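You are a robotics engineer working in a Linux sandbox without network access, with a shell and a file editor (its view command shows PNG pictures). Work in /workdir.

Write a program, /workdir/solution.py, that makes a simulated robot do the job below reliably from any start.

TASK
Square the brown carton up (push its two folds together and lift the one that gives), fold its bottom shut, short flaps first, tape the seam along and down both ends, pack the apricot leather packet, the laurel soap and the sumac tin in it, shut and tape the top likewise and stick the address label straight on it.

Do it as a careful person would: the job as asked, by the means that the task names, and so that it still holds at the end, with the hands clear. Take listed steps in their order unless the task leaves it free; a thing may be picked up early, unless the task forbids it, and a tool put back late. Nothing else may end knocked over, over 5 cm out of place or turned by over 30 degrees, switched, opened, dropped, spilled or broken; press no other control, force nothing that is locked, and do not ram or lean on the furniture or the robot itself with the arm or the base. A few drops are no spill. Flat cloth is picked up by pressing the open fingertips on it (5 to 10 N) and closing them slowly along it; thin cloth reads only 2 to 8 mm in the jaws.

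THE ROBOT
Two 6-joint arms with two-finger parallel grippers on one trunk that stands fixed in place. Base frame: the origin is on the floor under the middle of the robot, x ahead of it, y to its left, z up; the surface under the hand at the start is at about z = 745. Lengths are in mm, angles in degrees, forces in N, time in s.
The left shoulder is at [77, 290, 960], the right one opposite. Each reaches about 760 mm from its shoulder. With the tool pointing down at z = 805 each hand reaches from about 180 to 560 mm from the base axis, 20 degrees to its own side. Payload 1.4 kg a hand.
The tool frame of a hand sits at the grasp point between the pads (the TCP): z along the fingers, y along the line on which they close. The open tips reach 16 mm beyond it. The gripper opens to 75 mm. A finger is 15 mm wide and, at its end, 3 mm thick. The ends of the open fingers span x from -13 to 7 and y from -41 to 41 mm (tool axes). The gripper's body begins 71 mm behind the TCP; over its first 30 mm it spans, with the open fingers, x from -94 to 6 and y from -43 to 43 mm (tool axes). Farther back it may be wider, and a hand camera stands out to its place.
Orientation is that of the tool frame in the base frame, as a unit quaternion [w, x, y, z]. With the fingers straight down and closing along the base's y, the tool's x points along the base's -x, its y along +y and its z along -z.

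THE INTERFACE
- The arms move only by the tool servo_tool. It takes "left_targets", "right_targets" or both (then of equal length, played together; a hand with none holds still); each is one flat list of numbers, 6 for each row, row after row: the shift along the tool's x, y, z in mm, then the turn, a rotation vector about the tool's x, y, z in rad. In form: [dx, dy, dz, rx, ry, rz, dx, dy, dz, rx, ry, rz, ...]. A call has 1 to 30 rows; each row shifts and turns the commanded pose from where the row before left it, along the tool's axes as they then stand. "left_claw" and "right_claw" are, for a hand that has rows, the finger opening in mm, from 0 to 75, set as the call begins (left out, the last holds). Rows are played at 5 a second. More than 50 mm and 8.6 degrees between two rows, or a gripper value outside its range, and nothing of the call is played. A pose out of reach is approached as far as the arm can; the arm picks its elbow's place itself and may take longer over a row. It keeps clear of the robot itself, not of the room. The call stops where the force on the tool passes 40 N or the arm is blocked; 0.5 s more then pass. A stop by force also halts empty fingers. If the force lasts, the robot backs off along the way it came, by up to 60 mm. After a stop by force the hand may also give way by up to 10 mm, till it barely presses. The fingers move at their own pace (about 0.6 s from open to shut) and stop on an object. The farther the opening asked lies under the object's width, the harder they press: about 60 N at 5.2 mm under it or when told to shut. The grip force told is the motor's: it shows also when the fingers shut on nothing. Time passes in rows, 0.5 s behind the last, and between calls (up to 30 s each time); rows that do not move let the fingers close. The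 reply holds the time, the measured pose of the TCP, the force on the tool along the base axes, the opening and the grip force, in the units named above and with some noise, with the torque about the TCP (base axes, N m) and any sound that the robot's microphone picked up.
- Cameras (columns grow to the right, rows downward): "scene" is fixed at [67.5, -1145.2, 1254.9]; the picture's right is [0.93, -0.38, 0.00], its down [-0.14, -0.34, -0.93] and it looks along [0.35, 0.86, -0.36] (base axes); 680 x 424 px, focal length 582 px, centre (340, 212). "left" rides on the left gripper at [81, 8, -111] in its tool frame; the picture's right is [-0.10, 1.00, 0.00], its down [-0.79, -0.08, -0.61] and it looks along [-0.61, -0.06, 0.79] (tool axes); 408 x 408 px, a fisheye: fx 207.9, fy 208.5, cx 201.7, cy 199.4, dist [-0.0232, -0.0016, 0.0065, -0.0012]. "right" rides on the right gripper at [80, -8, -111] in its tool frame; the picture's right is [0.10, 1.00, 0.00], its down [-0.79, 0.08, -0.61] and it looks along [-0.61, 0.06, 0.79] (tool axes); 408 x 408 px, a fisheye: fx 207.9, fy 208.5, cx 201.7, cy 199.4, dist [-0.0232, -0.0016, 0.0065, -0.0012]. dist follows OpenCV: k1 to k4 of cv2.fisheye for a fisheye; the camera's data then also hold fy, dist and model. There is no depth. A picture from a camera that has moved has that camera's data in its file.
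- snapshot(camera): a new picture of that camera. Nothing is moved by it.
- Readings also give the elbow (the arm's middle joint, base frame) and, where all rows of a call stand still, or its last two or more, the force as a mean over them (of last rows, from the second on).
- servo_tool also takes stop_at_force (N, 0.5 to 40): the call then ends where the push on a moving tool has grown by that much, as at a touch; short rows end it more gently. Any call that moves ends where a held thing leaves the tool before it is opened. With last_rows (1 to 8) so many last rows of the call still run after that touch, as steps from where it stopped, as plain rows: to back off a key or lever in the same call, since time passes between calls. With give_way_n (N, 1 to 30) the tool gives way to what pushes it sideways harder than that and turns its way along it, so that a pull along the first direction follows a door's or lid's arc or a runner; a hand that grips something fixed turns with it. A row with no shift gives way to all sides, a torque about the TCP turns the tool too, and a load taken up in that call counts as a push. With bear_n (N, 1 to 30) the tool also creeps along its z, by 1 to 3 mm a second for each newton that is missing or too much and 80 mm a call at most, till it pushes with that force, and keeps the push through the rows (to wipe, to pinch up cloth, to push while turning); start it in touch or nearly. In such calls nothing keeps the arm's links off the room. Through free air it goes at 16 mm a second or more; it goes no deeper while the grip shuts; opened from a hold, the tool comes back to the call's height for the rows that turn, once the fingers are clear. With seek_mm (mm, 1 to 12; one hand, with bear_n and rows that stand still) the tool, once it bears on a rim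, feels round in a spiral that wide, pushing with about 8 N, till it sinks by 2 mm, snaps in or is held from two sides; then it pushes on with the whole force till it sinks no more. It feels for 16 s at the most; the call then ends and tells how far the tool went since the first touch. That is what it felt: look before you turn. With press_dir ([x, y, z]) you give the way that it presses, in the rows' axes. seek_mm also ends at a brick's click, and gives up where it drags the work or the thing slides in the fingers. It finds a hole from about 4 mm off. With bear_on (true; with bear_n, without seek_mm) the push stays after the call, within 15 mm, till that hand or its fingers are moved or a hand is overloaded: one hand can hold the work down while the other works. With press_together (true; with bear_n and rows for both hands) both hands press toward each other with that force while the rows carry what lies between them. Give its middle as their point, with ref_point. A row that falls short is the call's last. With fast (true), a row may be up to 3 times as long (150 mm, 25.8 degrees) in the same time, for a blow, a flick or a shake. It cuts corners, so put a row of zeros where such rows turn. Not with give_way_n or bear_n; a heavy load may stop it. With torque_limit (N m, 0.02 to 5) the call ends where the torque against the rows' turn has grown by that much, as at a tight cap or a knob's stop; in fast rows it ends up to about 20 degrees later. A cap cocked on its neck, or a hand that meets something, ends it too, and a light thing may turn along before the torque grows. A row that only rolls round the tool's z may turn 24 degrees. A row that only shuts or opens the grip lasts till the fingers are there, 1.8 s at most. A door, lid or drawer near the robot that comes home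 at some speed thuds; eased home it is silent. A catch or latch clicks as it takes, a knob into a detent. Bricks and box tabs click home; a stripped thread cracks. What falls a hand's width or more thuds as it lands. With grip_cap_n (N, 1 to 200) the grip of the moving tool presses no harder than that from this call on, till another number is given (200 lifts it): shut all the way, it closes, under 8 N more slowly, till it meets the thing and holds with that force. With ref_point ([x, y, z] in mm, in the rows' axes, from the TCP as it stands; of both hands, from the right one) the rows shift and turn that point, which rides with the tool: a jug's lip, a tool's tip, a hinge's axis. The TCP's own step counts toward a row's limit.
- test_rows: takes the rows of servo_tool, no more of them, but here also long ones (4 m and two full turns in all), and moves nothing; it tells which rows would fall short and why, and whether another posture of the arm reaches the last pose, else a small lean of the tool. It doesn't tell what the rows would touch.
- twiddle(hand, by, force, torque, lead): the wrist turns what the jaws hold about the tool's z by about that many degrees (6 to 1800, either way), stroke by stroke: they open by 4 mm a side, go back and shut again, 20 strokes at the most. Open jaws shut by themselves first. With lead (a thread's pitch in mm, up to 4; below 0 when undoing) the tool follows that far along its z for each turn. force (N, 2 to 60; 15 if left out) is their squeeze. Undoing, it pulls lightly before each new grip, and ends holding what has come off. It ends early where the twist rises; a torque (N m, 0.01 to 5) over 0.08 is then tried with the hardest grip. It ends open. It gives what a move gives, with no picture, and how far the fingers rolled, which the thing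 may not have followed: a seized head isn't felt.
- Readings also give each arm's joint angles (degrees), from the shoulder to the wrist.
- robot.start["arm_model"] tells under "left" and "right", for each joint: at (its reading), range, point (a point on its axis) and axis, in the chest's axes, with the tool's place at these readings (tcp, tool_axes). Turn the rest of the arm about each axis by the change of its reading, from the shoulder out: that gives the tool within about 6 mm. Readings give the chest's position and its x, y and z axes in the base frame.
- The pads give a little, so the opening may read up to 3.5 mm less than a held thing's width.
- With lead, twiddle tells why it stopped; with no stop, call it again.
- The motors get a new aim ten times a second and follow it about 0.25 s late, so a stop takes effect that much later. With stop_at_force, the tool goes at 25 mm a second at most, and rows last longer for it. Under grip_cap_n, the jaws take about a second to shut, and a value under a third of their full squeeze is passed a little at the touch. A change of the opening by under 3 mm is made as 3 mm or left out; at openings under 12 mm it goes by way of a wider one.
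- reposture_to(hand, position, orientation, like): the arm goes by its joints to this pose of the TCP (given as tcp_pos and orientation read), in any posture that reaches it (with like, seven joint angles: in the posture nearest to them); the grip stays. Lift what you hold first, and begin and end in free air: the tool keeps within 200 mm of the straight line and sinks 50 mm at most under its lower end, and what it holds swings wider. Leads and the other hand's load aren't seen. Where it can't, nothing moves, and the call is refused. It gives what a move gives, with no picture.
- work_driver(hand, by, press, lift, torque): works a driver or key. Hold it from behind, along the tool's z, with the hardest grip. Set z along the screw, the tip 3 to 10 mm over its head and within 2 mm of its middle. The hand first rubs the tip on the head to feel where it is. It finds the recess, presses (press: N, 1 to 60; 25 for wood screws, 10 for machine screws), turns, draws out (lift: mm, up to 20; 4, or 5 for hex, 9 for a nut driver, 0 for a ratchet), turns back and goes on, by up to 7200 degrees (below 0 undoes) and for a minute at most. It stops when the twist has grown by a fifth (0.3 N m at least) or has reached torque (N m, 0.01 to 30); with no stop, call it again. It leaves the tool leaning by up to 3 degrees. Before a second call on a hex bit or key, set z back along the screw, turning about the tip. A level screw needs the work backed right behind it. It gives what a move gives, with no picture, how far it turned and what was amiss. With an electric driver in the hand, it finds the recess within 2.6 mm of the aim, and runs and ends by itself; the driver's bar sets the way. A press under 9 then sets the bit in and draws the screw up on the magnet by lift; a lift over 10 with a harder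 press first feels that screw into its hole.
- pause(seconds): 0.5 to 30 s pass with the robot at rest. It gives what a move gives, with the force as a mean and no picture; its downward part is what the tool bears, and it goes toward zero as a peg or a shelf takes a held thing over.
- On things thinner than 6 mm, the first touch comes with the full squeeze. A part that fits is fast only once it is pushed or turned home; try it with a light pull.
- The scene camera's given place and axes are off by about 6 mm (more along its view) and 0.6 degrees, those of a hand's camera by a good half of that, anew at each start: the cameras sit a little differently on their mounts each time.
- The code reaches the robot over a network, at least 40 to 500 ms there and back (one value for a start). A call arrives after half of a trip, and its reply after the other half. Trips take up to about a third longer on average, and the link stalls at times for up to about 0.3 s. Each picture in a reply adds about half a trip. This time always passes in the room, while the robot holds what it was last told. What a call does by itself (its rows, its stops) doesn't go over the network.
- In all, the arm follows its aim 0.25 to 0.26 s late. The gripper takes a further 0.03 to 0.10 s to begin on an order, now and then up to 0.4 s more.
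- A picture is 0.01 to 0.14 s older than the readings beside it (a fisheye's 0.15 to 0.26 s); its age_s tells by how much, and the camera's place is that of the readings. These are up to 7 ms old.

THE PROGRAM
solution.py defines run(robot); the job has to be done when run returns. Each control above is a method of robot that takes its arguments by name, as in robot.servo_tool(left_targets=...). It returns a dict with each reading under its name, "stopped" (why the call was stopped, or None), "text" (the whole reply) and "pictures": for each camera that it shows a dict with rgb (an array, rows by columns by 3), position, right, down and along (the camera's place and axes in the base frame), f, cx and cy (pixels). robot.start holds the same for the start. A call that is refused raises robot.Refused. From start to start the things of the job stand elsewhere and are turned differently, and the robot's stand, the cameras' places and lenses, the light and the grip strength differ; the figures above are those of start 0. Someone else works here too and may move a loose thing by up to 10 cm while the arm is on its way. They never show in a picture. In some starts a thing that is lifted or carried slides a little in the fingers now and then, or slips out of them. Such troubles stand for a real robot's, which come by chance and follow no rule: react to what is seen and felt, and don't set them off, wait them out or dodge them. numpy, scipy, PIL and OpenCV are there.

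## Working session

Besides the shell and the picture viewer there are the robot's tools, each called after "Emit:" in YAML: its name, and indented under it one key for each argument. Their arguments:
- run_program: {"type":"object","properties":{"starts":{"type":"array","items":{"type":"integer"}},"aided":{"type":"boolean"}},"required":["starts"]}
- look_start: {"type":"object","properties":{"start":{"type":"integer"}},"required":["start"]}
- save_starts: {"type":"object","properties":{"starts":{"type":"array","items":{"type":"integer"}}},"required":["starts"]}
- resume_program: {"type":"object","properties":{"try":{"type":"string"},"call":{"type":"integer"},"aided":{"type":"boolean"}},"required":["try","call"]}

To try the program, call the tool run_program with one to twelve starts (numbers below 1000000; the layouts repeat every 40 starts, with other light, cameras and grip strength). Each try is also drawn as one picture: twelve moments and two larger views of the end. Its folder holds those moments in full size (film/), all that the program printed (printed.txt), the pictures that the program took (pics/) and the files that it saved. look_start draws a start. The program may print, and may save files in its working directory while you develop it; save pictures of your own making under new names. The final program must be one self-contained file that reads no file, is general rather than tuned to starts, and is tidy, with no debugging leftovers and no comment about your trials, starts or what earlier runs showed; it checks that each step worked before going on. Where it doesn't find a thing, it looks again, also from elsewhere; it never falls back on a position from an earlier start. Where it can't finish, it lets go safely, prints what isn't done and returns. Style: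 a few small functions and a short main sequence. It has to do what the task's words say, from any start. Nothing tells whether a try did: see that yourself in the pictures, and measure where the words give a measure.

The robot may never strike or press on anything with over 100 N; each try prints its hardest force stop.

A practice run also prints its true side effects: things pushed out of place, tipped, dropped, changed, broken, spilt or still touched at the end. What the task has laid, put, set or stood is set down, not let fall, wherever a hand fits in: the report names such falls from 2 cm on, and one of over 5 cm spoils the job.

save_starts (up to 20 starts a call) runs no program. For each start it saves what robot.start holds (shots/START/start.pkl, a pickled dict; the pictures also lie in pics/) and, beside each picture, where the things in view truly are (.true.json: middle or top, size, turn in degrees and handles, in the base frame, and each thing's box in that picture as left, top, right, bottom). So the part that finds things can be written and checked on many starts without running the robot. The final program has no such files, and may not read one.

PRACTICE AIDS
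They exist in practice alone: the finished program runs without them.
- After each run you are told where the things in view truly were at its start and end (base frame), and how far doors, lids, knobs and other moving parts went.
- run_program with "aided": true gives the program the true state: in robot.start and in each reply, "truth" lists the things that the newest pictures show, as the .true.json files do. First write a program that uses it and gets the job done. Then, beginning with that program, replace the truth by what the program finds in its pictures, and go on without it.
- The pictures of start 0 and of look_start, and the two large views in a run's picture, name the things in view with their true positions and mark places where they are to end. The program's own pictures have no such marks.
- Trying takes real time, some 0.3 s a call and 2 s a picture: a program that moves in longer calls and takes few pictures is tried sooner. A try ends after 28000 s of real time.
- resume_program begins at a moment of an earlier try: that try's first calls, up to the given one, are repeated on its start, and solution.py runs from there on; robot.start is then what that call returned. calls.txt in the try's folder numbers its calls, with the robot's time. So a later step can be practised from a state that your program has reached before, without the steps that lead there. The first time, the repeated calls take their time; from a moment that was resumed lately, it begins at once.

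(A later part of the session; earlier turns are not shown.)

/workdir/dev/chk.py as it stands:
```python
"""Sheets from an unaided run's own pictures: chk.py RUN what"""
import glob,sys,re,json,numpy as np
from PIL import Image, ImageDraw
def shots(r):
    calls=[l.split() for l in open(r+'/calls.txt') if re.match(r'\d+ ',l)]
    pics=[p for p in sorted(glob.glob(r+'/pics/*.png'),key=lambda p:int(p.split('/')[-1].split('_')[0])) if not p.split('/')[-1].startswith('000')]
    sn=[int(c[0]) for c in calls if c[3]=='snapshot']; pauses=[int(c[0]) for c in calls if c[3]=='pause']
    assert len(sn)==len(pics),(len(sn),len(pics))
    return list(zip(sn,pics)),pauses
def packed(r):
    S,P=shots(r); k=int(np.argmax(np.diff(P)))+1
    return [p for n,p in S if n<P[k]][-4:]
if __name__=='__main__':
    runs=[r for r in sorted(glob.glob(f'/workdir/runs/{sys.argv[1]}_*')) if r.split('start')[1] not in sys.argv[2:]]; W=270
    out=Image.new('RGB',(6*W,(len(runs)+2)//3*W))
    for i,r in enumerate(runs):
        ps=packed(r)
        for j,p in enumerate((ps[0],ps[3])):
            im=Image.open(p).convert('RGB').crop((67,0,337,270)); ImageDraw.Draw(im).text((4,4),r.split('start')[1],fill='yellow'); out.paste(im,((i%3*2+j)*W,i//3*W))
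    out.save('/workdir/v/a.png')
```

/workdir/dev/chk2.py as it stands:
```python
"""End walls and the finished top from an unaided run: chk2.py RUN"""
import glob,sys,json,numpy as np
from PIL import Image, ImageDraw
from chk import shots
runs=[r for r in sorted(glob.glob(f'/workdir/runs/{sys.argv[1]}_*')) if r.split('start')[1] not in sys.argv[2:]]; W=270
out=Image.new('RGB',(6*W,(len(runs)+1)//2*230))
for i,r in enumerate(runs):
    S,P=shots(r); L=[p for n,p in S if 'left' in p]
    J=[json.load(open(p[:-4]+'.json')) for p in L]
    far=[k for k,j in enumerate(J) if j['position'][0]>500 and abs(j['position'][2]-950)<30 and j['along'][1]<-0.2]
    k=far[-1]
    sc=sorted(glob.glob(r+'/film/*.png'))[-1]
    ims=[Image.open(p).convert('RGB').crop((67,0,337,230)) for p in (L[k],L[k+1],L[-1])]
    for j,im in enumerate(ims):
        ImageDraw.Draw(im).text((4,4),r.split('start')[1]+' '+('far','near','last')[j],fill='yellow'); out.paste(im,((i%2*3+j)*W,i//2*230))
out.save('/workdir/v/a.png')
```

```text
truly, at the start (base frame, mm): apricot leather packet middle [448.0, 409.0, 760.0], turned 125.0 degrees; brown carton inside top [376.0, -12.0, 823.0], turned -93.0 degrees; laurel soap middle [427.0, -319.0, 766.0], turned -90.0 degrees; sumac tin middle [527.0, -324.0, 763.0], turned -94.0 degrees; address label middle [335.0, 330.0, 825.0], turned 125.0 degrees; brown carton back bottom flap middle [325.0, -160.0, 756.0], turned to 0.0 degrees (shut 90.0, open 0.0); brown carton right bottom flap middle [328.0, -195.0, 749.0], turned to -0.0 degrees (shut 90.0, open 0.0); label feeder middle [308.0, 312.0, 787.0], turned 125.0 degrees; brown carton back wall middle [419.0, -164.0, 756.0], turned to 178.0 degrees (shut 90.0, open 0.0); brown carton left bottom flap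 middle [338.0, 25.0, 753.0], turned to 0.0 degrees (shut 90.0, open 0.0); brown carton front bottom flap middle [332.0, -10.0, 747.0], turned to 0.0 degrees (shut 90.0, open 0.0); brown carton left wall middle [428.0, 21.0, 753.0], turned to 2.0 degrees (shut 90.0, open 0.0); brown carton back top flap middle [513.0, -169.0, 756.0], turned to 0.0 degrees (shut 90.0, open 0.0); brown carton right top flap middle [507.0, -203.0, 749.0], turned to -0.0 degrees (shut 90.0, open 0.0); label tray middle [370.0, 355.0, 751.0], turned 125.0 degrees; brown carton front top flap middle [520.0, -19.0, 747.0], turned to 0.0 degrees (shut 90.0, open 0.0)
truly, at the end (base frame, mm): brown carton middle [488.0, -130.0, 802.0], turned -165.0 degrees; address label middle [450.0, -19.0, 860.0], turned -75.0 degrees; label feeder middle [308.0, 312.0, 787.0], turned 125.0 degrees; label tray middle [370.0, 355.0, 751.0], turned 125.0 degrees; red tape gun middle [479.0, -451.0, 779.0], turned -5.0 degrees; tape gun tray middle [486.0, -406.0, 751.0], turned -94.0 degrees; balcony door left sash middle [539.0, 591.0, 1107.0], slid to 0.0 (shut 0.0, open 600.0); brown carton front top flap middle [478.0, -93.0, 858.0], turned to 90.4 degrees (shut 90.0, open 0.0); brown carton right top flap middle [393.0, -74.0, 851.0], turned to 95.2 degrees (shut 90.0, open 0.0); brown carton right wall middle [357.0, -86.0, 802.0], turned to 87.4 degrees (shut 90.0, open 0.0); brown carton back top flap middle [452.0, -20.0, 858.0], turned to 90.5 degrees (shut 90.0, open 0.0); brown carton front bottom flap middle [478.0, -93.0, 747.0], turned to 90.0 degrees (shut 90.0, open 0.0); brown carton left top flap middle [537.0, -39.0, 850.0], turned to 96.5 degrees (shut 90.0, open 0.0); brown carton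 back wall middle [442.0, 17.0, 802.0], turned to 92.6 degrees (shut 90.0, open 0.0); brown carton left wall middle [573.0, -27.0, 802.0], turned to 87.4 degrees (shut 90.0, open 0.0)
truly, parts that move: brown carton back bottom flap turns from 90 (shut) to 0 (open) degrees: 0 at the start, -57.5 to 90.5 on the way, 90 at the end; brown carton right bottom flap turns from 90 (shut) to 0 (open) degrees: -0 at the start, -0.1 to 158.8 on the way, 89.7 at the end; brown carton back wall turns from 90 (shut) to 0 (open) degrees: 178 at the start, 45 to 178 on the way, 92.6 at the end; brown carton left bottom flap turns from 90 (shut) to 0 (open) degrees: 0 at the start, 0 to 158.2 on the way, 89.7 at the end; brown carton front bottom flap turns from 90 (shut) to 0 (open) degrees: 0 at the start, 0 to 90.5 on the way, 90 at the end; brown carton left wall turns from 90 (shut) to 0 (open) degrees: 2 at the start, 2 to 135 on the way, 87.4 at the end; brown carton back top flap turns from 90 (shut) to 0 (open) degrees: 0 at the start, -8.1 to 90.5 on the way, 90.5 at the end; brown carton right top flap turns from 90 (shut) to 0 (open) degrees: -0 at the start, -1.5 to 156.6 on the way, 95.2 at the end
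Done.

start 1211: the program ran to its end; ended at 2425 s after 903 calls; force stops 0; side effects: none; picture: runs/104_start1211/film.png
truly, at the start (base frame, mm): apricot leather packet middle [543.0, 440.0, 760.0], turned -94.0 degrees; brown carton inside top [406.0, 134.0, 823.0], turned -103.0 degrees; laurel soap middle [522.0, -385.0, 766.0], turned 78.0 degrees; sumac tin middle [425.0, -359.0, 763.0], turned 74.0 degrees; address label middle [680.0, 429.0, 825.0], turned -94.0 degrees; red tape gun middle [495.0, -245.0, 779.0], turned 164.0 degrees; tape gun tray middle [482.0, -287.0, 751.0], turned 74.0 degrees; brown carton left bottom flap middle [375.0, 177.0, 753.0], turned to 0.0 degrees (shut 90.0, open 0.0)
truly, at the end (base frame, mm): brown carton middle [452.0, -38.0, 802.0], turned -165.0 degrees; address label middle [415.0, 72.0, 861.0], turned -77.0 degrees; red tape gun middle [492.0, -246.0, 779.0], turned 172.0 degrees; tape gun tray middle [482.0, -284.0, 751.0], turned 74.0 degrees; brown carton back wall middle [406.0, 109.0, 802.0], turned to 92.5 degrees (shut 90.0, open 0.0); brown carton back top flap middle [416.0, 72.0, 858.0], turned to 90.5 degrees (shut 90.0, open 0.0); label tray middle [637.0, 432.0, 751.0], turned -94.0 degrees; brown carton left top flap middle [501.0, 53.0, 848.0], turned to 99.4 degrees (shut 90.0, open 0.0); brown carton right top flap middle [357.0, 17.0, 850.0], turned to 97.0 degrees (shut 90.0, open 0.0); brown carton left wall middle [537.0, 65.0, 802.0], turned to 87.5 degrees (shut 90.0, open 0.0); brown carton front top flap middle [442.0, -1.0, 858.0], turned to 90.5 degrees (shut 90.0, open 0.0); label feeder middle [713.0, 426.0, 787.0], turned -94.0 degrees; brown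 carton right wall middle [321.0, 6.0, 802.0], turned to 87.5 degrees (shut 90.0, open 0.0); balcony door left sash middle [639.0, 691.0, 1107.0], slid to 0.0 (shut 0.0, open 600.0)
truly, parts that move: brown carton left bottom flap turns from 90 (shut) to 0 (open) degrees: 0 at the start, 0 to 156.4 on the way, 89.7 at the end; brown carton back wall turns from 90 (shut) to 0 (open) degrees: 178 at the start, 45 to 178 on the way, 92.5 at the end; brown carton back bottom flap turns from 90 (shut) to 0 (open) degrees: 0 at the start, -57.5 to 90.5 on the way, 90 at the end; brown carton left wall turns from 90 (shut) to 0 (open) degrees: 2 at the start, 2 to 135 on the way, 87.5 at the end; brown carton front bottom flap turns from 90 (shut) to 0 (open) degrees: 0 at the start, 0 to 90.5 on the way, 90 at the end; brown carton back top flap turns from 90 (shut) to 0 (open) degrees: 0 at the start, -7.8 to 90.5 on the way, 90.5 at the end; brown carton right bottom flap turns from 90 (shut) to 0 (open) degrees: -0 at the start, -0.1 to 159.9 on the way, 89.7 at the end; brown carton front top flap turns from 90 (shut) to 0 (open) degrees: 0 at the start, -0.9 to 90.6 on the way, 90.5 at the end
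Done.

start 1223: the program ran to its end; ended at 2007 s after 822 calls; force stops 0; side effects: none; picture: runs/104_start1223/film.png
truly, at the start (base frame, mm): apricot leather packet middle [514.0, 251.0, 760.0], turned 94.0 degrees; brown carton inside top [400.0, -35.0, 823.0], turned -118.0 degrees; laurel soap middle [350.0, -377.0, 766.0], turned -94.0 degrees; sumac tin middle [450.0, -388.0, 763.0], turned -98.0 degrees; address label middle [376.0, 242.0, 825.0], turned 94.0 degrees; brown carton back wall middle [374.0, -191.0, 756.0], turned to 178.0 degrees (shut 90.0, open 0.0); brown carton right wall middle [358.0, -223.0, 749.0], turned to 2.0 degrees (shut 90.0, open 0.0); brown carton right bottom flap middle [278.0, -181.0, 749.0], turned to -0.0 degrees (shut 90.0, open 0.0); brown carton back bottom flap middle [291.0, -148.0, 756.0], turned to 0.0 degrees (shut 90.0, open 0.0); label feeder middle [343.0, 240.0, 787.0], turned 94.0 degrees; brown carton right top flap middle [437.0, -264.0, 749.0], turned to -0.0 degrees (shut 90.0, open 0.0); brown carton back top flap middle [457.0, -235.0, 756.0], turned to 0.0 degrees (shut 90.0, open 0.0); brown carton left bottom flap middle [380.0, 14.0, 753.0], turned to 0.0 degrees (shut 90.0, open 0.0); brown carton front bottom flap middle [360.0, -15.0, 747.0], turned to 0.0 degrees (shut 90.0, open 0.0); brown carton left wall middle [460.0, -27.0, 753.0], turned to 2.0 degrees (shut 90.0, open 0.0); label tray middle [419.0, 245.0, 751.0], turned 94.0 degrees
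truly, at the end (base frame, mm): brown carton middle [486.0, -120.0, 802.0], turned -166.0 degrees; address label middle [452.0, -7.0, 860.0], turned 106.0 degrees; label feeder middle [343.0, 240.0, 787.0], turned 94.0 degrees; red tape gun middle [396.0, -514.0, 779.0], turned -8.0 degrees; tape gun tray middle [404.0, -468.0, 751.0], turned -98.0 degrees; label tray middle [419.0, 245.0, 751.0], turned 94.0 degrees; balcony door left sash middle [589.0, 541.0, 1107.0], slid to 0.0 (shut 0.0, open 600.0); brown carton front top flap middle [477.0, -83.0, 858.0], turned to 90.4 degrees (shut 90.0, open 0.0); brown carton right top flap middle [392.0, -64.0, 850.0], turned to 96.0 degrees (shut 90.0, open 0.0); brown carton right wall middle [356.0, -75.0, 802.0], turned to 87.5 degrees (shut 90.0, open 0.0); brown carton back top flap middle [451.0, -10.0, 858.0], turned to 90.5 degrees (shut 90.0, open 0.0); brown carton front bottom flap middle [477.0, -83.0, 747.0], turned to 90.0 degrees (shut 90.0, open 0.0); brown carton back wall middle [442.0, 27.0, 802.0], turned to 92.5 degrees (shut 90.0, open 0.0); brown carton left top flap middle [536.0, -30.0, 850.0], turned to 96.4 degrees (shut 90.0, open 0.0); carton leaflet middle [730.0, -190.0, 878.0], turned -87.0 degrees; brown carton left wall middle [572.0, -19.0, 802.0], turned to 87.5 degrees (shut 90.0, open 0.0)
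truly, parts that move: brown carton back wall turns from 90 (shut) to 0 (open) degrees: 178 at the start, 45 to 178 on the way, 92.5 at the end; brown carton right wall turns from 90 (shut) to 0 (open) degrees: 2 at the start, 2 to 135 on the way, 87.5 at the end; brown carton right bottom flap turns from 90 (shut) to 0 (open) degrees: -0 at the start, -0 to 160.9 on the way, 89.7 at the end; brown carton back bottom flap turns from 90 (shut) to 0 (open) degrees: 0 at the start, -59.8 to 90.5 on the way, 90 at the end; brown carton right top flap turns from 90 (shut) to 0 (open) degrees: -0 at the start, -0.1 to 157.8 on the way, 96 at the end; brown carton back top flap turns from 90 (shut) to 0 (open) degrees: 0 at the start, -7.9 to 90.5 on the way, 90.5 at the end; brown carton left bottom flap turns from 90 (shut) to 0 (open) degrees: 0 at the start, 0 to 160.8 on the way, 89.7 at the end; brown carton front bottom flap turns from 90 (shut) to 0 (open) degrees: 0 at the start, 0 to 90.5 on the way, 90 at the end
hook_flap: what the right hand held has slipped out
Done.

start 1224: the program ran to its end; ended at 1745 s after 750 calls; force stops 0; side effects: none; picture: runs/104_start1224/film.png
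truly, at the start (base frame, mm): brown carton middle [505.0, -19.0, 747.0], turned -70.0 degrees; apricot leather packet middle [415.0, 207.0, 760.0], turned -15.0 degrees; brown carton inside top [458.0, -36.0, 823.0], turned -70.0 degrees; laurel soap middle [344.0, -358.0, 766.0], turned -87.0 degrees; sumac tin middle [444.0, -357.0, 763.0], turned -91.0 degrees; address label middle [452.0, 340.0, 825.0], turned -15.0 degrees; label feeder middle [460.0, 371.0, 787.0], turned -15.0 degrees; brown carton front bottom flap middle [417.0, -51.0, 747.0], turned to 0.0 degrees (shut 90.0, open 0.0); brown carton back bottom flap middle [468.0, -192.0, 756.0], turned to 0.0 degrees (shut 90.0, open 0.0); brown carton left bottom flap middle [408.0, -17.0, 753.0], turned to 0.0 degrees (shut 90.0, open 0.0); brown carton right bottom flap middle [483.0, -224.0, 749.0], turned to -0.0 degrees (shut 90.0, open 0.0); label tray middle [440.0, 298.0, 751.0], turned -15.0 degrees; balcony door left sash middle [589.0, 541.0, 1107.0], slid to 0.0 (shut 0.0, open 600.0); brown carton back wall middle [556.0, -160.0, 756.0], turned to 178.0 degrees (shut 90.0, open 0.0); brown carton left wall middle [493.0, 14.0, 753.0], turned to 2.0 degrees (shut 90.0, open 0.0); brown carton right wall middle [568.0, -194.0, 749.0], turned to 2.0 degrees (shut 90.0, open 0.0)
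truly, at the end (base frame, mm): brown carton middle [470.0, -135.0, 802.0], turned -167.0 degrees; address label middle [445.0, -23.0, 860.0], turned -77.0 degrees; label feeder middle [460.0, 371.0, 787.0], turned -15.0 degrees; red tape gun middle [406.0, -486.0, 779.0], turned -1.0 degrees; label tray middle [440.0, 298.0, 751.0], turned -15.0 degrees; tape gun tray middle [408.0, -442.0, 751.0], turned -91.0 degrees; balcony door left sash middle [589.0, 541.0, 1107.0], slid to 0.0 (shut 0.0, open 600.0); brown carton front top flap middle [461.0, -98.0, 858.0], turned to 90.4 degrees (shut 90.0, open 0.0); brown carton right top flap middle [377.0, -76.0, 850.0], turned to 95.9 degrees (shut 90.0, open 0.0); brown carton right wall middle [340.0, -86.0, 802.0], turned to 87.5 degrees (shut 90.0, open 0.0); brown carton back top flap middle [437.0, -24.0, 858.0], turned to 90.5 degrees (shut 90.0, open 0.0); brown carton left top flap middle [521.0, -45.0, 849.0], turned to 97.8 degrees (shut 90.0, open 0.0); brown carton back wall middle [428.0, 13.0, 802.0], turned to 92.5 degrees (shut 90.0, open 0.0); brown carton left wall middle [558.0, -35.0, 802.0], turned to 87.5 degrees (shut 90.0, open 0.0)
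truly, parts that move: brown carton front bottom flap turns from 90 (shut) to 0 (open) degrees: 0 at the start, 0 to 90.5 on the way, 90 at the end; brown carton back bottom flap turns from 90 (shut) to 0 (open) degrees: 0 at the start, -58.3 to 90.6 on the way, 90 at the end; brown carton left bottom flap turns from 90 (shut) to 0 (open) degrees: 0 at the start, -0.3 to 156.8 on the way, 89.7 at the end; brown carton right bottom flap turns from 90 (shut) to 0 (open) degrees: -0 at the start, -0 to 163.7 on the way, 89.7 at the end; balcony door left sash slides from 0 (shut) to 600 (open) mm: 0 at the start, 0 to 0 on the way, 0 at the end; brown carton back wall turns from 90 (shut) to 0 (open) degrees: 178 at the start, 45 to 178 on the way, 92.5 at the end; brown carton left wall turns from 90 (shut) to 0 (open) degrees: 2 at the start, 2 to 135 on the way, 87.5 at the end; brown carton right wall turns from 90 (shut) to 0 (open) degrees: 2 at the start, 2 to 135 on the way, 87.5 at the end
Done.

start 1227: the program ran to its end; ended at 1713 s after 760 calls; force stops 0; side effects: none; picture: runs/104_start1227/film.png
truly, at the start (base frame, mm): apricot leather packet middle [483.0, 296.0, 760.0], turned -88.0 degrees; brown carton inside top [342.0, 9.0, 823.0], turned -100.0 degrees; laurel soap middle [374.0, -347.0, 766.0], turned -79.0 degrees; sumac tin middle [473.0, -333.0, 763.0], turned -83.0 degrees; address label middle [621.0, 300.0, 825.0], turned -88.0 degrees; brown carton back bottom flap middle [274.0, -132.0, 756.0], turned to 0.0 degrees (shut 90.0, open 0.0); brown carton left bottom flap middle [308.0, 50.0, 753.0], turned to 0.0 degrees (shut 90.0, open 0.0); brown carton front bottom flap middle [299.0, 16.0,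 747.0], turned to 0.0 degrees (shut 90.0, open 0.0); brown carton back wall middle [366.0, -147.0, 756.0], turned to 178.0 degrees (shut 90.0, open 0.0); brown carton left wall middle [397.0, 35.0, 753.0], turned to 2.0 degrees (shut 90.0, open 0.0); brown carton back top flap middle [459.0, -163.0, 756.0], turned to 0.0 degrees (shut 90.0, open 0.0); brown carton left top flap middle [486.0, 20.0, 753.0], turned to 0.0 degrees (shut 90.0, open 0.0); brown carton front top flap middle [484.0, -15.0, 747.0], turned to 0.0 degrees (shut 90.0, open 0.0)
truly, at the end (base frame, mm): brown carton middle [447.0, -136.0, 802.0], turned -165.0 degrees; address label middle [411.0, -23.0, 860.0], turned -75.0 degrees; red tape gun middle [451.0, -467.0, 779.0], turned 5.0 degrees; tape gun tray middle [450.0, -422.0, 751.0], turned -83.0 degrees; balcony door left sash middle [589.0, 541.0, 1107.0], slid to 0.0 (shut 0.0, open 600.0); brown carton front top flap middle [437.0, -99.0, 858.0], turned to 90.5 degrees (shut 90.0, open 0.0); label tray middle [578.0, 298.0, 751.0], turned -88.0 degrees; brown carton right top flap middle [352.0, -80.0, 851.0], turned to 94.3 degrees (shut 90.0, open 0.0); brown carton right wall middle [315.0, -92.0, 802.0], turned to 87.5 degrees (shut 90.0, open 0.0); label feeder middle [654.0, 301.0, 787.0], turned -88.0 degrees; brown carton back top flap middle [410.0, -26.0, 858.0], turned to 90.4 degrees (shut 90.0, open 0.0); brown carton left top flap middle [495.0, -44.0, 848.0], turned to 98.6 degrees (shut 90.0, open 0.0); brown carton back wall middle [400.0, 11.0, 802.0], turned to 92.5 degrees (shut 90.0, open 0.0); brown carton left wall middle [531.0, -33.0, 802.0], turned to 87.5 degrees (shut 90.0, open 0.0)
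truly, parts that move: brown carton back bottom flap turns from 90 (shut) to 0 (open) degrees: 0 at the start, -58.6 to 90.6 on the way, 90 at the end; brown carton left bottom flap turns from 90 (shut) to 0 (open) degrees: 0 at the start, 0 to 158.3 on the way, 89.7 at the end; brown carton front bottom flap turns from 90 (shut) to 0 (open) degrees: 0 at the start, 0 to 90.5 on the way, 90 at the end; brown carton back wall turns from 90 (shut) to 0 (open) degrees: 178 at the start, 45 to 178 on the way, 92.5 at the end; brown carton left wall turns from 90 (shut) to 0 (open) degrees: 2 at the start, 2 to 135 on the way, 87.5 at the end; brown carton back top flap turns from 90 (shut) to 0 (open) degrees: 0 at the start, -8.1 to 90.4 on the way, 90.4 at the end; brown carton left top flap turns from 90 (shut) to 0 (open) degrees: 0 at the start, -2.6 to 162 on the way, 98.6 at the end; brown carton front top flap turns from 90 (shut) to 0 (open) degrees: 0 at the start, -0.8 to 90.5 on the way, 90.5 at the end
Done.

start 1230: the program ran to its end; ended at 1840 s after 760 calls; force stops 0; side effects: none; picture: runs/104_start1230/film.png
truly, at the start (base frame, mm): apricot leather packet middle [456.0, 301.0, 760.0], turned -94.0 degrees; brown carton inside top [345.0, -15.0, 823.0], turned -79.0 degrees; laurel soap middle [374.0, -352.0, 766.0], turned -79.0 degrees; sumac tin middle [473.0, -338.0, 763.0], turned -83.0 degrees; address label middle [594.0, 292.0, 825.0], turned -94.0 degrees; brown carton back bottom flap middle [329.0, -171.0, 756.0], turned to 0.0 degrees (shut 90.0, open 0.0); brown carton left bottom flap middle [299.0, 12.0, 753.0], turned to 0.0 degrees (shut 90.0, open 0.0); brown carton front bottom flap middle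 [301.0, -24.0, 747.0], turned to 0.0 degrees (shut 90.0, open 0.0); brown carton back wall middle [421.0, -154.0, 756.0], turned to 178.0 degrees (shut 90.0, open 0.0); brown carton left wall middle [387.0, 28.0, 753.0], turned to 2.0 degrees (shut 90.0, open 0.0); brown carton left top flap middle [475.0, 45.0, 753.0], turned to 0.0 degrees (shut 90.0, open 0.0); brown carton back top flap middle [514.0, -136.0, 756.0], turned to 0.0 degrees (shut 90.0, open 0.0); brown carton front top flap middle [486.0, 11.0, 747.0], turned to 0.0 degrees (shut 90.0, open 0.0); tape gun tray middle [449.0, -426.0, 751.0], turned -83.0 degrees; red tape gun middle [453.0, -471.0, 779.0], turned 7.0 degrees; label tray middle [551.0, 295.0, 751.0], turned -94.0 degrees
truly, at the end (base frame, mm): brown carton middle [488.0, -112.0, 802.0], turned -163.0 degrees; address label middle [446.0, -7.0, 860.0], turned -76.0 degrees; red tape gun middle [456.0, -471.0, 779.0], turned 6.0 degrees; tape gun tray middle [450.0, -427.0, 751.0], turned -83.0 degrees; balcony door left sash middle [589.0, 541.0, 1107.0], slid to 0.0 (shut 0.0, open 600.0); label tray middle [551.0, 295.0, 751.0], turned -94.0 degrees; brown carton front top flap middle [477.0, -76.0, 858.0], turned to 90.5 degrees (shut 90.0, open 0.0); brown carton right top flap middle [391.0, -60.0, 851.0], turned to 94.3 degrees (shut 90.0, open 0.0); brown carton right wall middle [355.0, -73.0, 802.0], turned to 87.5 degrees (shut 90.0, open 0.0); label feeder middle [627.0, 290.0, 787.0], turned -94.0 degrees; brown carton back top flap middle [447.0, -4.0, 858.0], turned to 90.4 degrees (shut 90.0, open 0.0); brown carton left top flap middle [533.0, -19.0, 848.0], turned to 99.9 degrees (shut 90.0, open 0.0); brown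 carton back wall middle [436.0, 32.0, 802.0], turned to 92.5 degrees (shut 90.0, open 0.0); brown carton left wall middle [569.0, -6.0, 802.0], turned to 87.5 degrees (shut 90.0, open 0.0)
truly, parts that move: brown carton back bottom flap turns from 90 (shut) to 0 (open) degrees: 0 at the start, -59.2 to 90.7 on the way, 90 at the end; brown carton left bottom flap turns from 90 (shut) to 0 (open) degrees: 0 at the start, 0 to 154.7 on the way, 89.7 at the end; brown carton front bottom flap turns from 90 (shut) to 0 (open) degrees: 0 at the start, 0 to 90.4 on the way, 90 at the end; brown carton back wall turns from 90 (shut) to 0 (open) degrees: 178 at the start, 45 to 178 on the way, 92.5 at the end; brown carton left wall turns from 90 (shut) to 0 (open) degrees: 2 at the start, 2 to 135 on the way, 87.5 at the end; brown carton left top flap turns from 90 (shut) to 0 (open) degrees: 0 at the start, -2.3 to 164.9 on the way, 99.9 at the end; brown carton back top flap turns from 90 (shut) to 0 (open) degrees: 0 at the start, -7.6 to 90.4 on the way, 90.4 at the end; brown carton front top flap turns from 90 (shut) to 0 (open) degrees: 0 at the start, -0.5 to 90.6 on the way, 90.5 at the end
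Done.

start 1233: the program ran to its end; ended at 2041 s after 804 calls; force stops 0; side effects: none; picture: runs/104_start1233/film.png
truly, at the start (base frame, mm): apricot leather packet middle [499.0, 406.0, 760.0], turned -94.0 degrees; brown carton inside top [447.0, 76.0, 823.0], turned -82.0 degrees; laurel soap middle [394.0, -248.0, 766.0], turned -98.0 degrees; sumac tin middle [492.0, -268.0, 763.0], turned -102.0 degrees; address label middle [637.0, 397.0, 825.0], turned -94.0 degrees; brown carton back bottom flap middle [424.0, -78.0, 756.0], turned to 0.0 degrees (shut 90.0, open 0.0); brown carton right bottom flap middle [433.0, -113.0, 749.0], turned to -0.0 degrees (shut 90.0, open 0.0); brown carton front bottom flap middle [404.0, 70.0, 747.0], turned to 0.0 degrees (shut 90.0, open 0.0); brown carton left bottom flap middle [403.0, 105.0, 753.0], turned to 0.0 degrees (shut 90.0, open 0.0); brown carton back wall middle [517.0, -66.0, 756.0], turned to 178.0 degrees (shut 90.0, open 0.0); brown carton right wall middle [522.0, -101.0, 749.0], turned to 2.0 degrees (shut 90.0, open 0.0); brown carton left wall middle [492.0, 118.0, 753.0], turned to 2.0 degrees (shut 90.0, open 0.0); balcony door left sash middle [589.0, 641.0, 1107.0], slid to 0.0 (shut 0.0, open 600.0); tape gun tray middle [439.0, -344.0, 751.0], turned -102.0 degrees; brown carton back top flap middle [610.0, -53.0, 756.0], turned to 0.0 degrees (shut 90.0, open 0.0); red tape gun middle [428.0, -387.0, 779.0], turned -12.0 degrees
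truly, at the end (base frame, mm): brown carton middle [494.0, -121.0, 802.0], turned -164.0 degrees; address label middle [460.0, -9.0, 861.0], turned -75.0 degrees; red tape gun middle [432.0, -390.0, 779.0], turned -13.0 degrees; tape gun tray middle [442.0, -345.0, 751.0], turned -104.0 degrees; label tray middle [594.0, 400.0, 751.0], turned -94.0 degrees; brown carton front top flap middle [483.0, -84.0, 858.0], turned to 90.5 degrees (shut 90.0, open 0.0); brown carton right top flap middle [398.0, -68.0, 851.0], turned to 94.8 degrees (shut 90.0, open 0.0); brown carton right wall middle [362.0, -80.0, 802.0], turned to 87.5 degrees (shut 90.0, open 0.0); balcony door left sash middle [589.0, 641.0, 1107.0], slid to 0.0 (shut 0.0, open 600.0); label feeder middle [670.0, 395.0, 787.0], turned -94.0 degrees; brown carton back top flap middle [455.0, -12.0, 858.0], turned to 90.4 degrees (shut 90.0, open 0.0); brown carton left top flap middle [541.0, -29.0, 848.0], turned to 99.4 degrees (shut 90.0, open 0.0); brown carton back wall middle [445.0, 24.0, 802.0], turned to 92.5 degrees (shut 90.0, open 0.0); brown carton left wall middle [577.0, -17.0, 802.0], turned to 87.5 degrees (shut 90.0, open 0.0)
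truly, parts that move: brown carton back bottom flap turns from 90 (shut) to 0 (open) degrees: 0 at the start, -58.9 to 90.5 on the way, 90 at the end; brown carton right bottom flap turns from 90 (shut) to 0 (open) degrees: -0 at the start, -0.1 to 159.4 on the way, 89.7 at the end; brown carton front bottom flap turns from 90 (shut) to 0 (open) degrees: 0 at the start, 0 to 90.4 on the way, 90 at the end; brown carton left bottom flap turns from 90 (shut) to 0 (open) degrees: 0 at the start, 0 to 152 on the way, 89.7 at the end; brown carton back wall turns from 90 (shut) to 0 (open) degrees: 178 at the start, 45 to 178 on the way, 92.5 at the end; brown carton right wall turns from 90 (shut) to 0 (open) degrees: 2 at the start, 2 to 135 on the way, 87.5 at the end; brown carton left wall turns from 90 (shut) to 0 (open) degrees: 2 at the start, 2 to 135 on the way, 87.5 at the end; balcony door left sash slides from 0 (shut) to 600 (open) mm: 0 at the start, 0 to 0 on the way, 0 at the end
Done.

start 1234: the program ran to its end; ended at 1822 s after 747 calls; force stops 0; side effects: none; picture: runs/104_start1234/film.png
truly, at the start (base frame, mm): apricot leather packet middle [379.0, 254.0, 760.0], turned -58.0 degrees; brown carton inside top [428.0, -32.0, 823.0], turned -68.0 degrees; laurel soap middle [422.0, -377.0, 766.0], turned -78.0 degrees; sumac tin middle [521.0, -360.0, 763.0], turned -82.0 degrees; address label middle [497.0, 326.0, 825.0], turned -58.0 degrees; brown carton left bottom flap middle [378.0, -15.0, 753.0], turned to 0.0 degrees (shut 90.0, open 0.0); brown carton back bottom flap middle [442.0, -188.0, 756.0], turned to 0.0 degrees (shut 90.0, open 0.0); brown carton front bottom flap middle [387.0, -49.0,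 747.0], turned to 0.0 degrees (shut 90.0, open 0.0); brown carton left wall middle [461.0, 19.0, 753.0], turned to 2.0 degrees (shut 90.0, open 0.0); brown carton right bottom flap middle [459.0, -219.0, 749.0], turned to -0.0 degrees (shut 90.0, open 0.0); brown carton back wall middle [529.0, -153.0, 756.0], turned to 178.0 degrees (shut 90.0, open 0.0); brown carton right wall middle [542.0, -186.0, 749.0], turned to 2.0 degrees (shut 90.0, open 0.0); brown carton left top flap middle [545.0, 52.0, 753.0], turned to 0.0 degrees (shut 90.0, open 0.0); label tray middle [460.0, 304.0, 751.0], turned -58.0 degrees; brown carton back top flap middle [617.0, -119.0, 756.0], turned to 0.0 degrees (shut 90.0, open 0.0); label feeder middle [525.0, 344.0, 787.0], turned -58.0 degrees
truly, at the end (base frame, mm): brown carton middle [480.0, -125.0, 802.0], turned -167.0 degrees; address label middle [450.0, -12.0, 860.0], turned -74.0 degrees; label feeder middle [525.0, 344.0, 787.0], turned -58.0 degrees; label tray middle [460.0, 304.0, 751.0], turned -58.0 degrees; balcony door left sash middle [589.0, 541.0, 1107.0], slid to 0.0 (shut 0.0, open 600.0); tape gun tray middle [499.0, -449.0, 751.0], turned -82.0 degrees; red tape gun middle [501.0, -495.0, 779.0], turned 7.0 degrees; brown carton front top flap middle [472.0, -88.0, 858.0], turned to 90.4 degrees (shut 90.0, open 0.0); brown carton right top flap middle [388.0, -66.0, 852.0], turned to 92.8 degrees (shut 90.0, open 0.0); brown carton right wall middle [351.0, -76.0, 802.0], turned to 87.4 degrees (shut 90.0, open 0.0); brown carton back top flap middle [449.0, -14.0, 858.0], turned to 90.4 degrees (shut 90.0, open 0.0); brown carton left top flap middle [533.0, -37.0, 849.0], turned to 97.0 degrees (shut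 90.0, open 0.0); brown carton back wall middle [441.0, 23.0, 802.0], turned to 92.6 degrees (shut 90.0, open 0.0); brown carton left wall middle [570.0, -27.0, 802.0], turned to 87.4 degrees (shut 90.0, open 0.0)
truly, parts that move: brown carton left bottom flap turns from 90 (shut) to 0 (open) degrees: 0 at the start, 0 to 156.1 on the way, 89.7 at the end; brown carton back bottom flap turns from 90 (shut) to 0 (open) degrees: 0 at the start, -59.1 to 90.5 on the way, 90 at the end; brown carton front bottom flap turns from 90 (shut) to 0 (open) degrees: 0 at the start, 0 to 90.5 on the way, 90 at the end; brown carton left wall turns from 90 (shut) to 0 (open) degrees: 2 at the start, 2 to 135 on the way, 87.4 at the end; brown carton right bottom flap turns from 90 (shut) to 0 (open) degrees: -0 at the start, -0.1 to 160 on the way, 89.7 at the end; brown carton back wall turns from 90 (shut) to 0 (open) degrees: 178 at the start, 45 to 178 on the way, 92.6 at the end; brown carton right wall turns from 90 (shut) to 0 (open) degrees: 2 at the start, 2 to 135 on the way, 87.4 at the end; brown carton left top flap turns from 90 (shut) to 0 (open) degrees: 0 at the start, -2.4 to 159.6 on the way, 97 at the end
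Done.

start 1245: the program ran to its end; ended at 1783 s after 760 calls; force stops 0; side effects: none; picture: runs/104_start1245/film.png
truly, at the start (base frame, mm): brown carton middle [450.0, -47.0, 747.0], turned -82.0 degrees; apricot leather packet middle [489.0, 293.0, 760.0], turned -98.0 degrees; brown carton inside top [400.0, -54.0, 823.0], turned -82.0 degrees; laurel soap middle [362.0, -362.0, 766.0], turned -88.0 degrees; sumac tin middle [462.0, -364.0, 763.0], turned -92.0 degrees; address label middle [625.0, 275.0, 825.0], turned -98.0 degrees; brown carton back bottom flap middle [377.0, -209.0, 756.0], turned to 0.0 degrees (shut 90.0, open 0.0); brown carton front bottom flap middle [357.0, -60.0, 747.0], turned to 0.0 degrees (shut 90.0, open 0.0); brown carton left bottom flap middle [356.0, -25.0, 753.0], turned to 0.0 degrees (shut 90.0, open 0.0); brown carton back wall middle [470.0, -196.0, 756.0], turned to 178.0 degrees (shut 90.0, open 0.0); brown carton left wall middle [445.0, -12.0, 753.0], turned to 2.0 degrees (shut 90.0, open 0.0); balcony door left sash middle [589.0, 541.0, 1107.0], slid to 0.0 (shut 0.0, open 600.0); brown carton back top flap middle [563.0, -183.0, 756.0], turned to 0.0 degrees (shut 90.0, open 0.0); brown carton front top flap middle [542.0, -34.0, 747.0], turned to 0.0 degrees (shut 90.0, open 0.0); brown carton left top flap middle [534.0, 0.0, 753.0], turned to 0.0 degrees (shut 90.0, open 0.0); tape gun tray middle [423.0, -448.0, 751.0], turned -92.0 degrees
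truly, at the end (base frame, mm): brown carton middle [451.0, -140.0, 802.0], turned -164.0 degrees; address label middle [420.0, -29.0, 861.0], turned -76.0 degrees; red tape gun middle [419.0, -493.0, 779.0], turned -3.0 degrees; tape gun tray middle [424.0, -448.0, 751.0], turned -93.0 degrees; balcony door left sash middle [589.0, 541.0, 1107.0], slid to 0.0 (shut 0.0, open 600.0); brown carton front top flap middle [441.0, -103.0, 858.0], turned to 90.4 degrees (shut 90.0, open 0.0); brown carton right top flap middle [356.0, -85.0, 850.0], turned to 96.6 degrees (shut 90.0, open 0.0); label tray middle [584.0, 280.0, 751.0], turned -98.0 degrees; brown carton right wall middle [320.0, -97.0, 802.0], turned to 87.5 degrees (shut 90.0, open 0.0); label feeder middle [659.0, 270.0, 787.0], turned -98.0 degrees; brown carton back top flap middle [414.0, -31.0, 858.0], turned to 90.5 degrees (shut 90.0, open 0.0); brown carton left top flap middle [499.0, -49.0, 850.0], turned to 96.9 degrees (shut 90.0, open 0.0); brown carton back wall middle [404.0, 6.0, 802.0], turned to 92.5 degrees (shut 90.0, open 0.0); brown carton left wall middle [535.0, -37.0, 802.0], turned to 87.5 degrees (shut 90.0, open 0.0)
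truly, parts that move: brown carton back bottom flap turns from 90 (shut) to 0 (open) degrees: 0 at the start, -59.7 to 90.6 on the way, 90 at the end; brown carton front bottom flap turns from 90 (shut) to 0 (open) degrees: 0 at the start, 0 to 90.5 on the way, 90 at the end; brown carton left bottom flap turns from 90 (shut) to 0 (open) degrees: 0 at the start, 0 to 157.1 on the way, 89.7 at the end; brown carton back wall turns from 90 (shut) to 0 (open) degrees: 178 at the start, 45 to 178 on the way, 92.5 at the end; brown carton left wall turns from 90 (shut) to 0 (open) degrees: 2 at the start, 2 to 135 on the way, 87.5 at the end; balcony door left sash slides from 0 (shut) to 600 (open) mm: 0 at the start, 0 to 0 on the way, 0 at the end; brown carton back top flap turns from 90 (shut) to 0 (open) degrees: 0 at the start, -8.2 to 90.5 on the way, 90.5 at the end; brown carton front top flap turns from 90 (shut) to 0 (open) degrees: 0 at the start, -0.7 to 90.5 on the way, 90.4 at the end
Done.
```

```bash
cd /workdir; python3 dev/chk.py 104 && cp v/a.png v/b.png && cd dev && sed -i "s/    k=far\[-1\]/    k=[k for k in far if J[k]['along'][0]<0][-1]/" chk2.py && python3 chk2.py 104; cd ..; cmp solution.py runs/104_start1207/solution.py && cmp solution.py dev/final_104.py && echo same; grep -n "dbg\|snap(\|open(\|truth\|pickle" solution.py; head -18 solution.py
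```

```text
same
"""Erects a flat carton, tapes its bottom, packs it, tapes its top and labels it."""
import contextlib
import functools
import itertools
import re

import cv2
import numpy as np
from scipy.optimize import least_squares
from scipy.spatial.transform import Rotation

SIDES = ("left", "right")
TABLE = 745.0
UP = np.array([0.0, 0.0, 1.0])
DOWN = np.diag([-1.0, 1.0, -1.0])
REST = [-12, 5, 95, 62, 90, 0]
```

View /workdir/v/b.png

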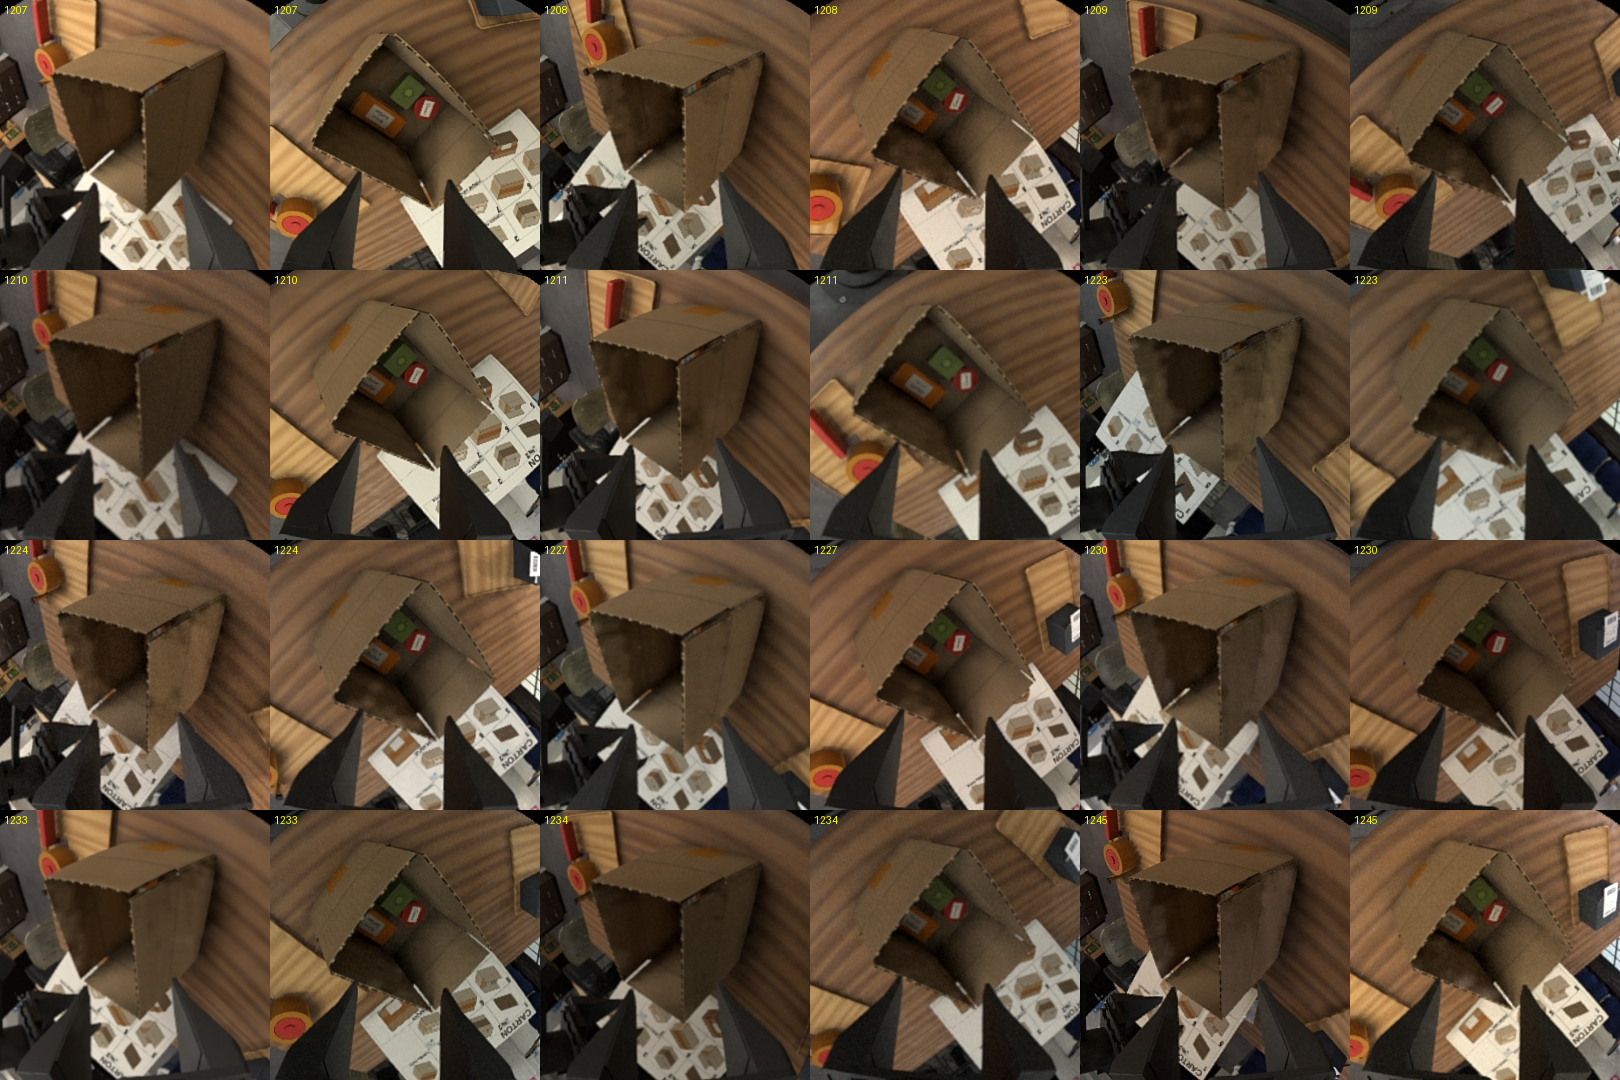

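View /workdir/v/a.png

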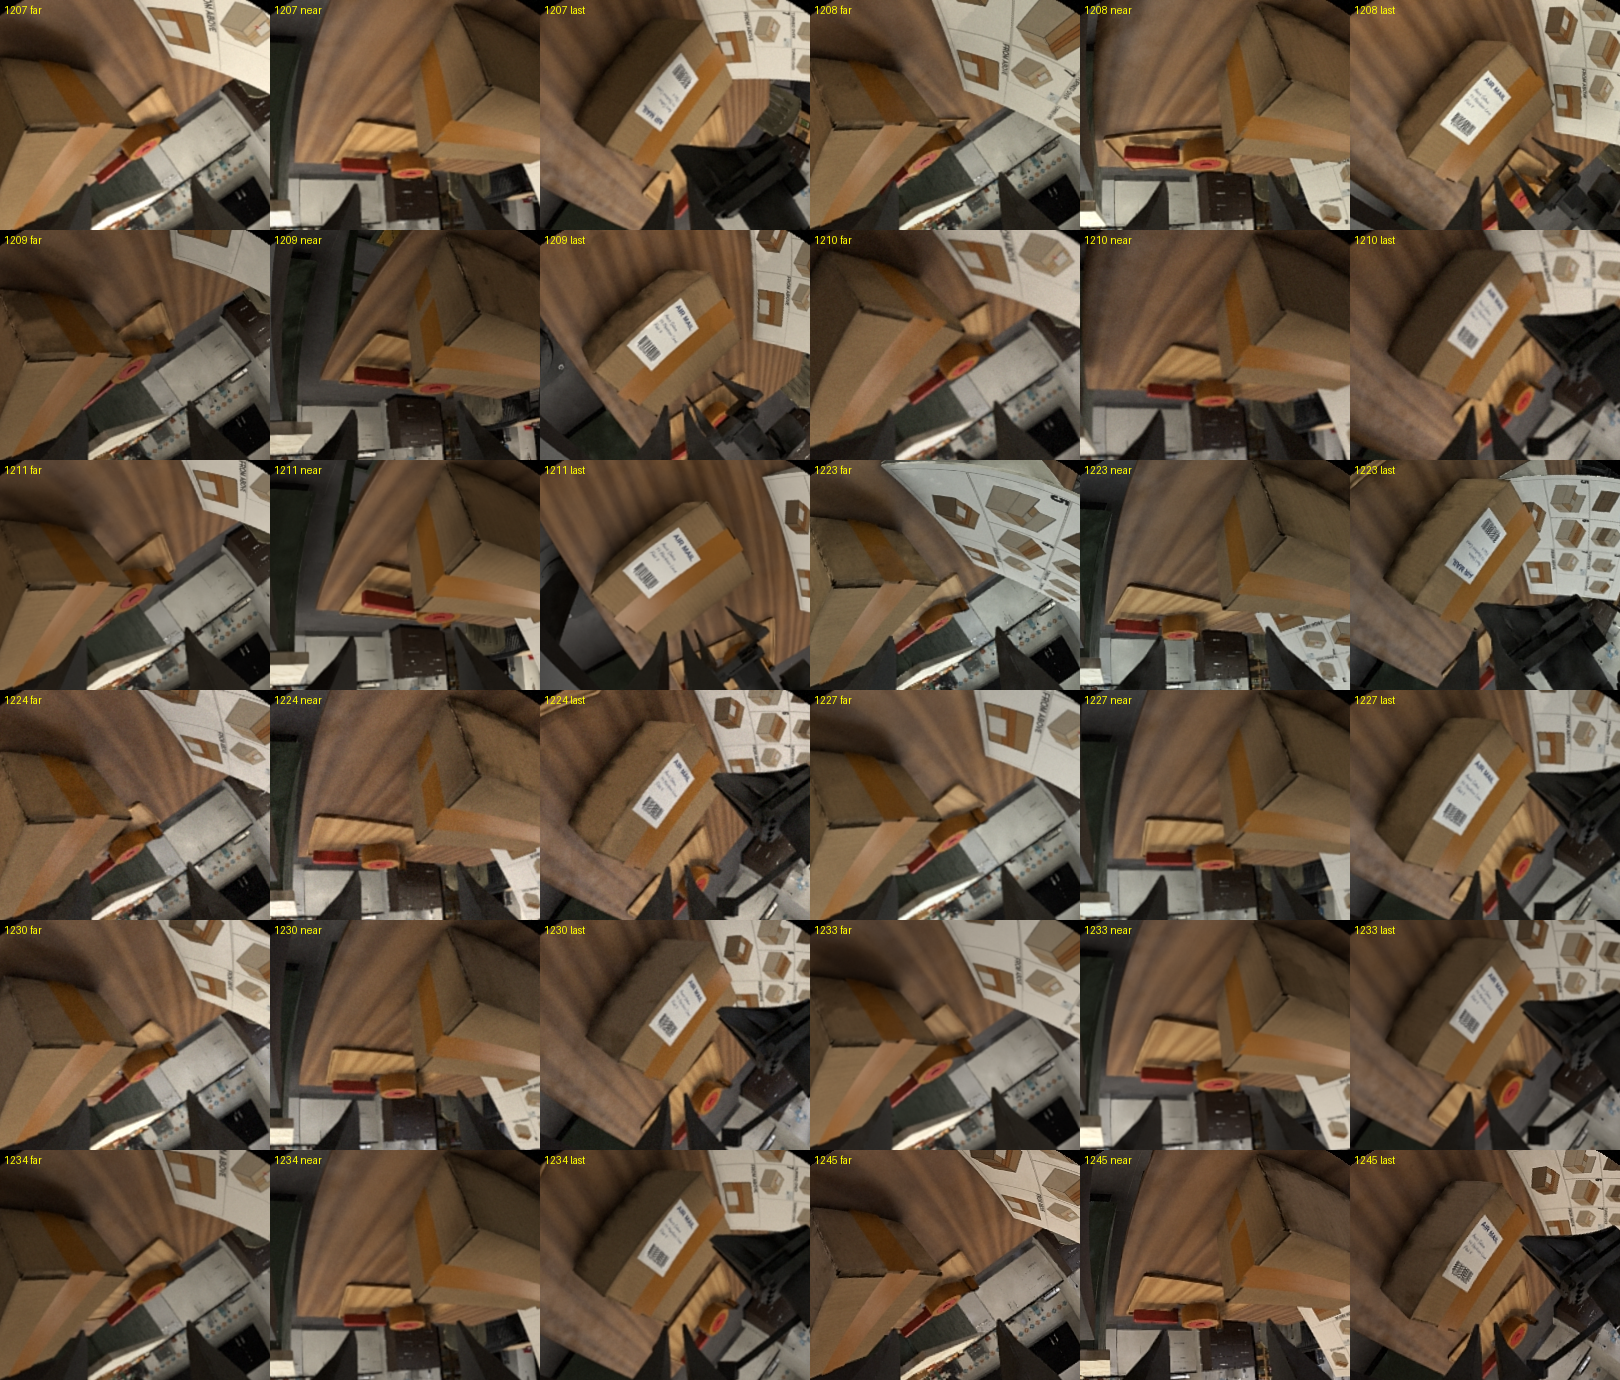

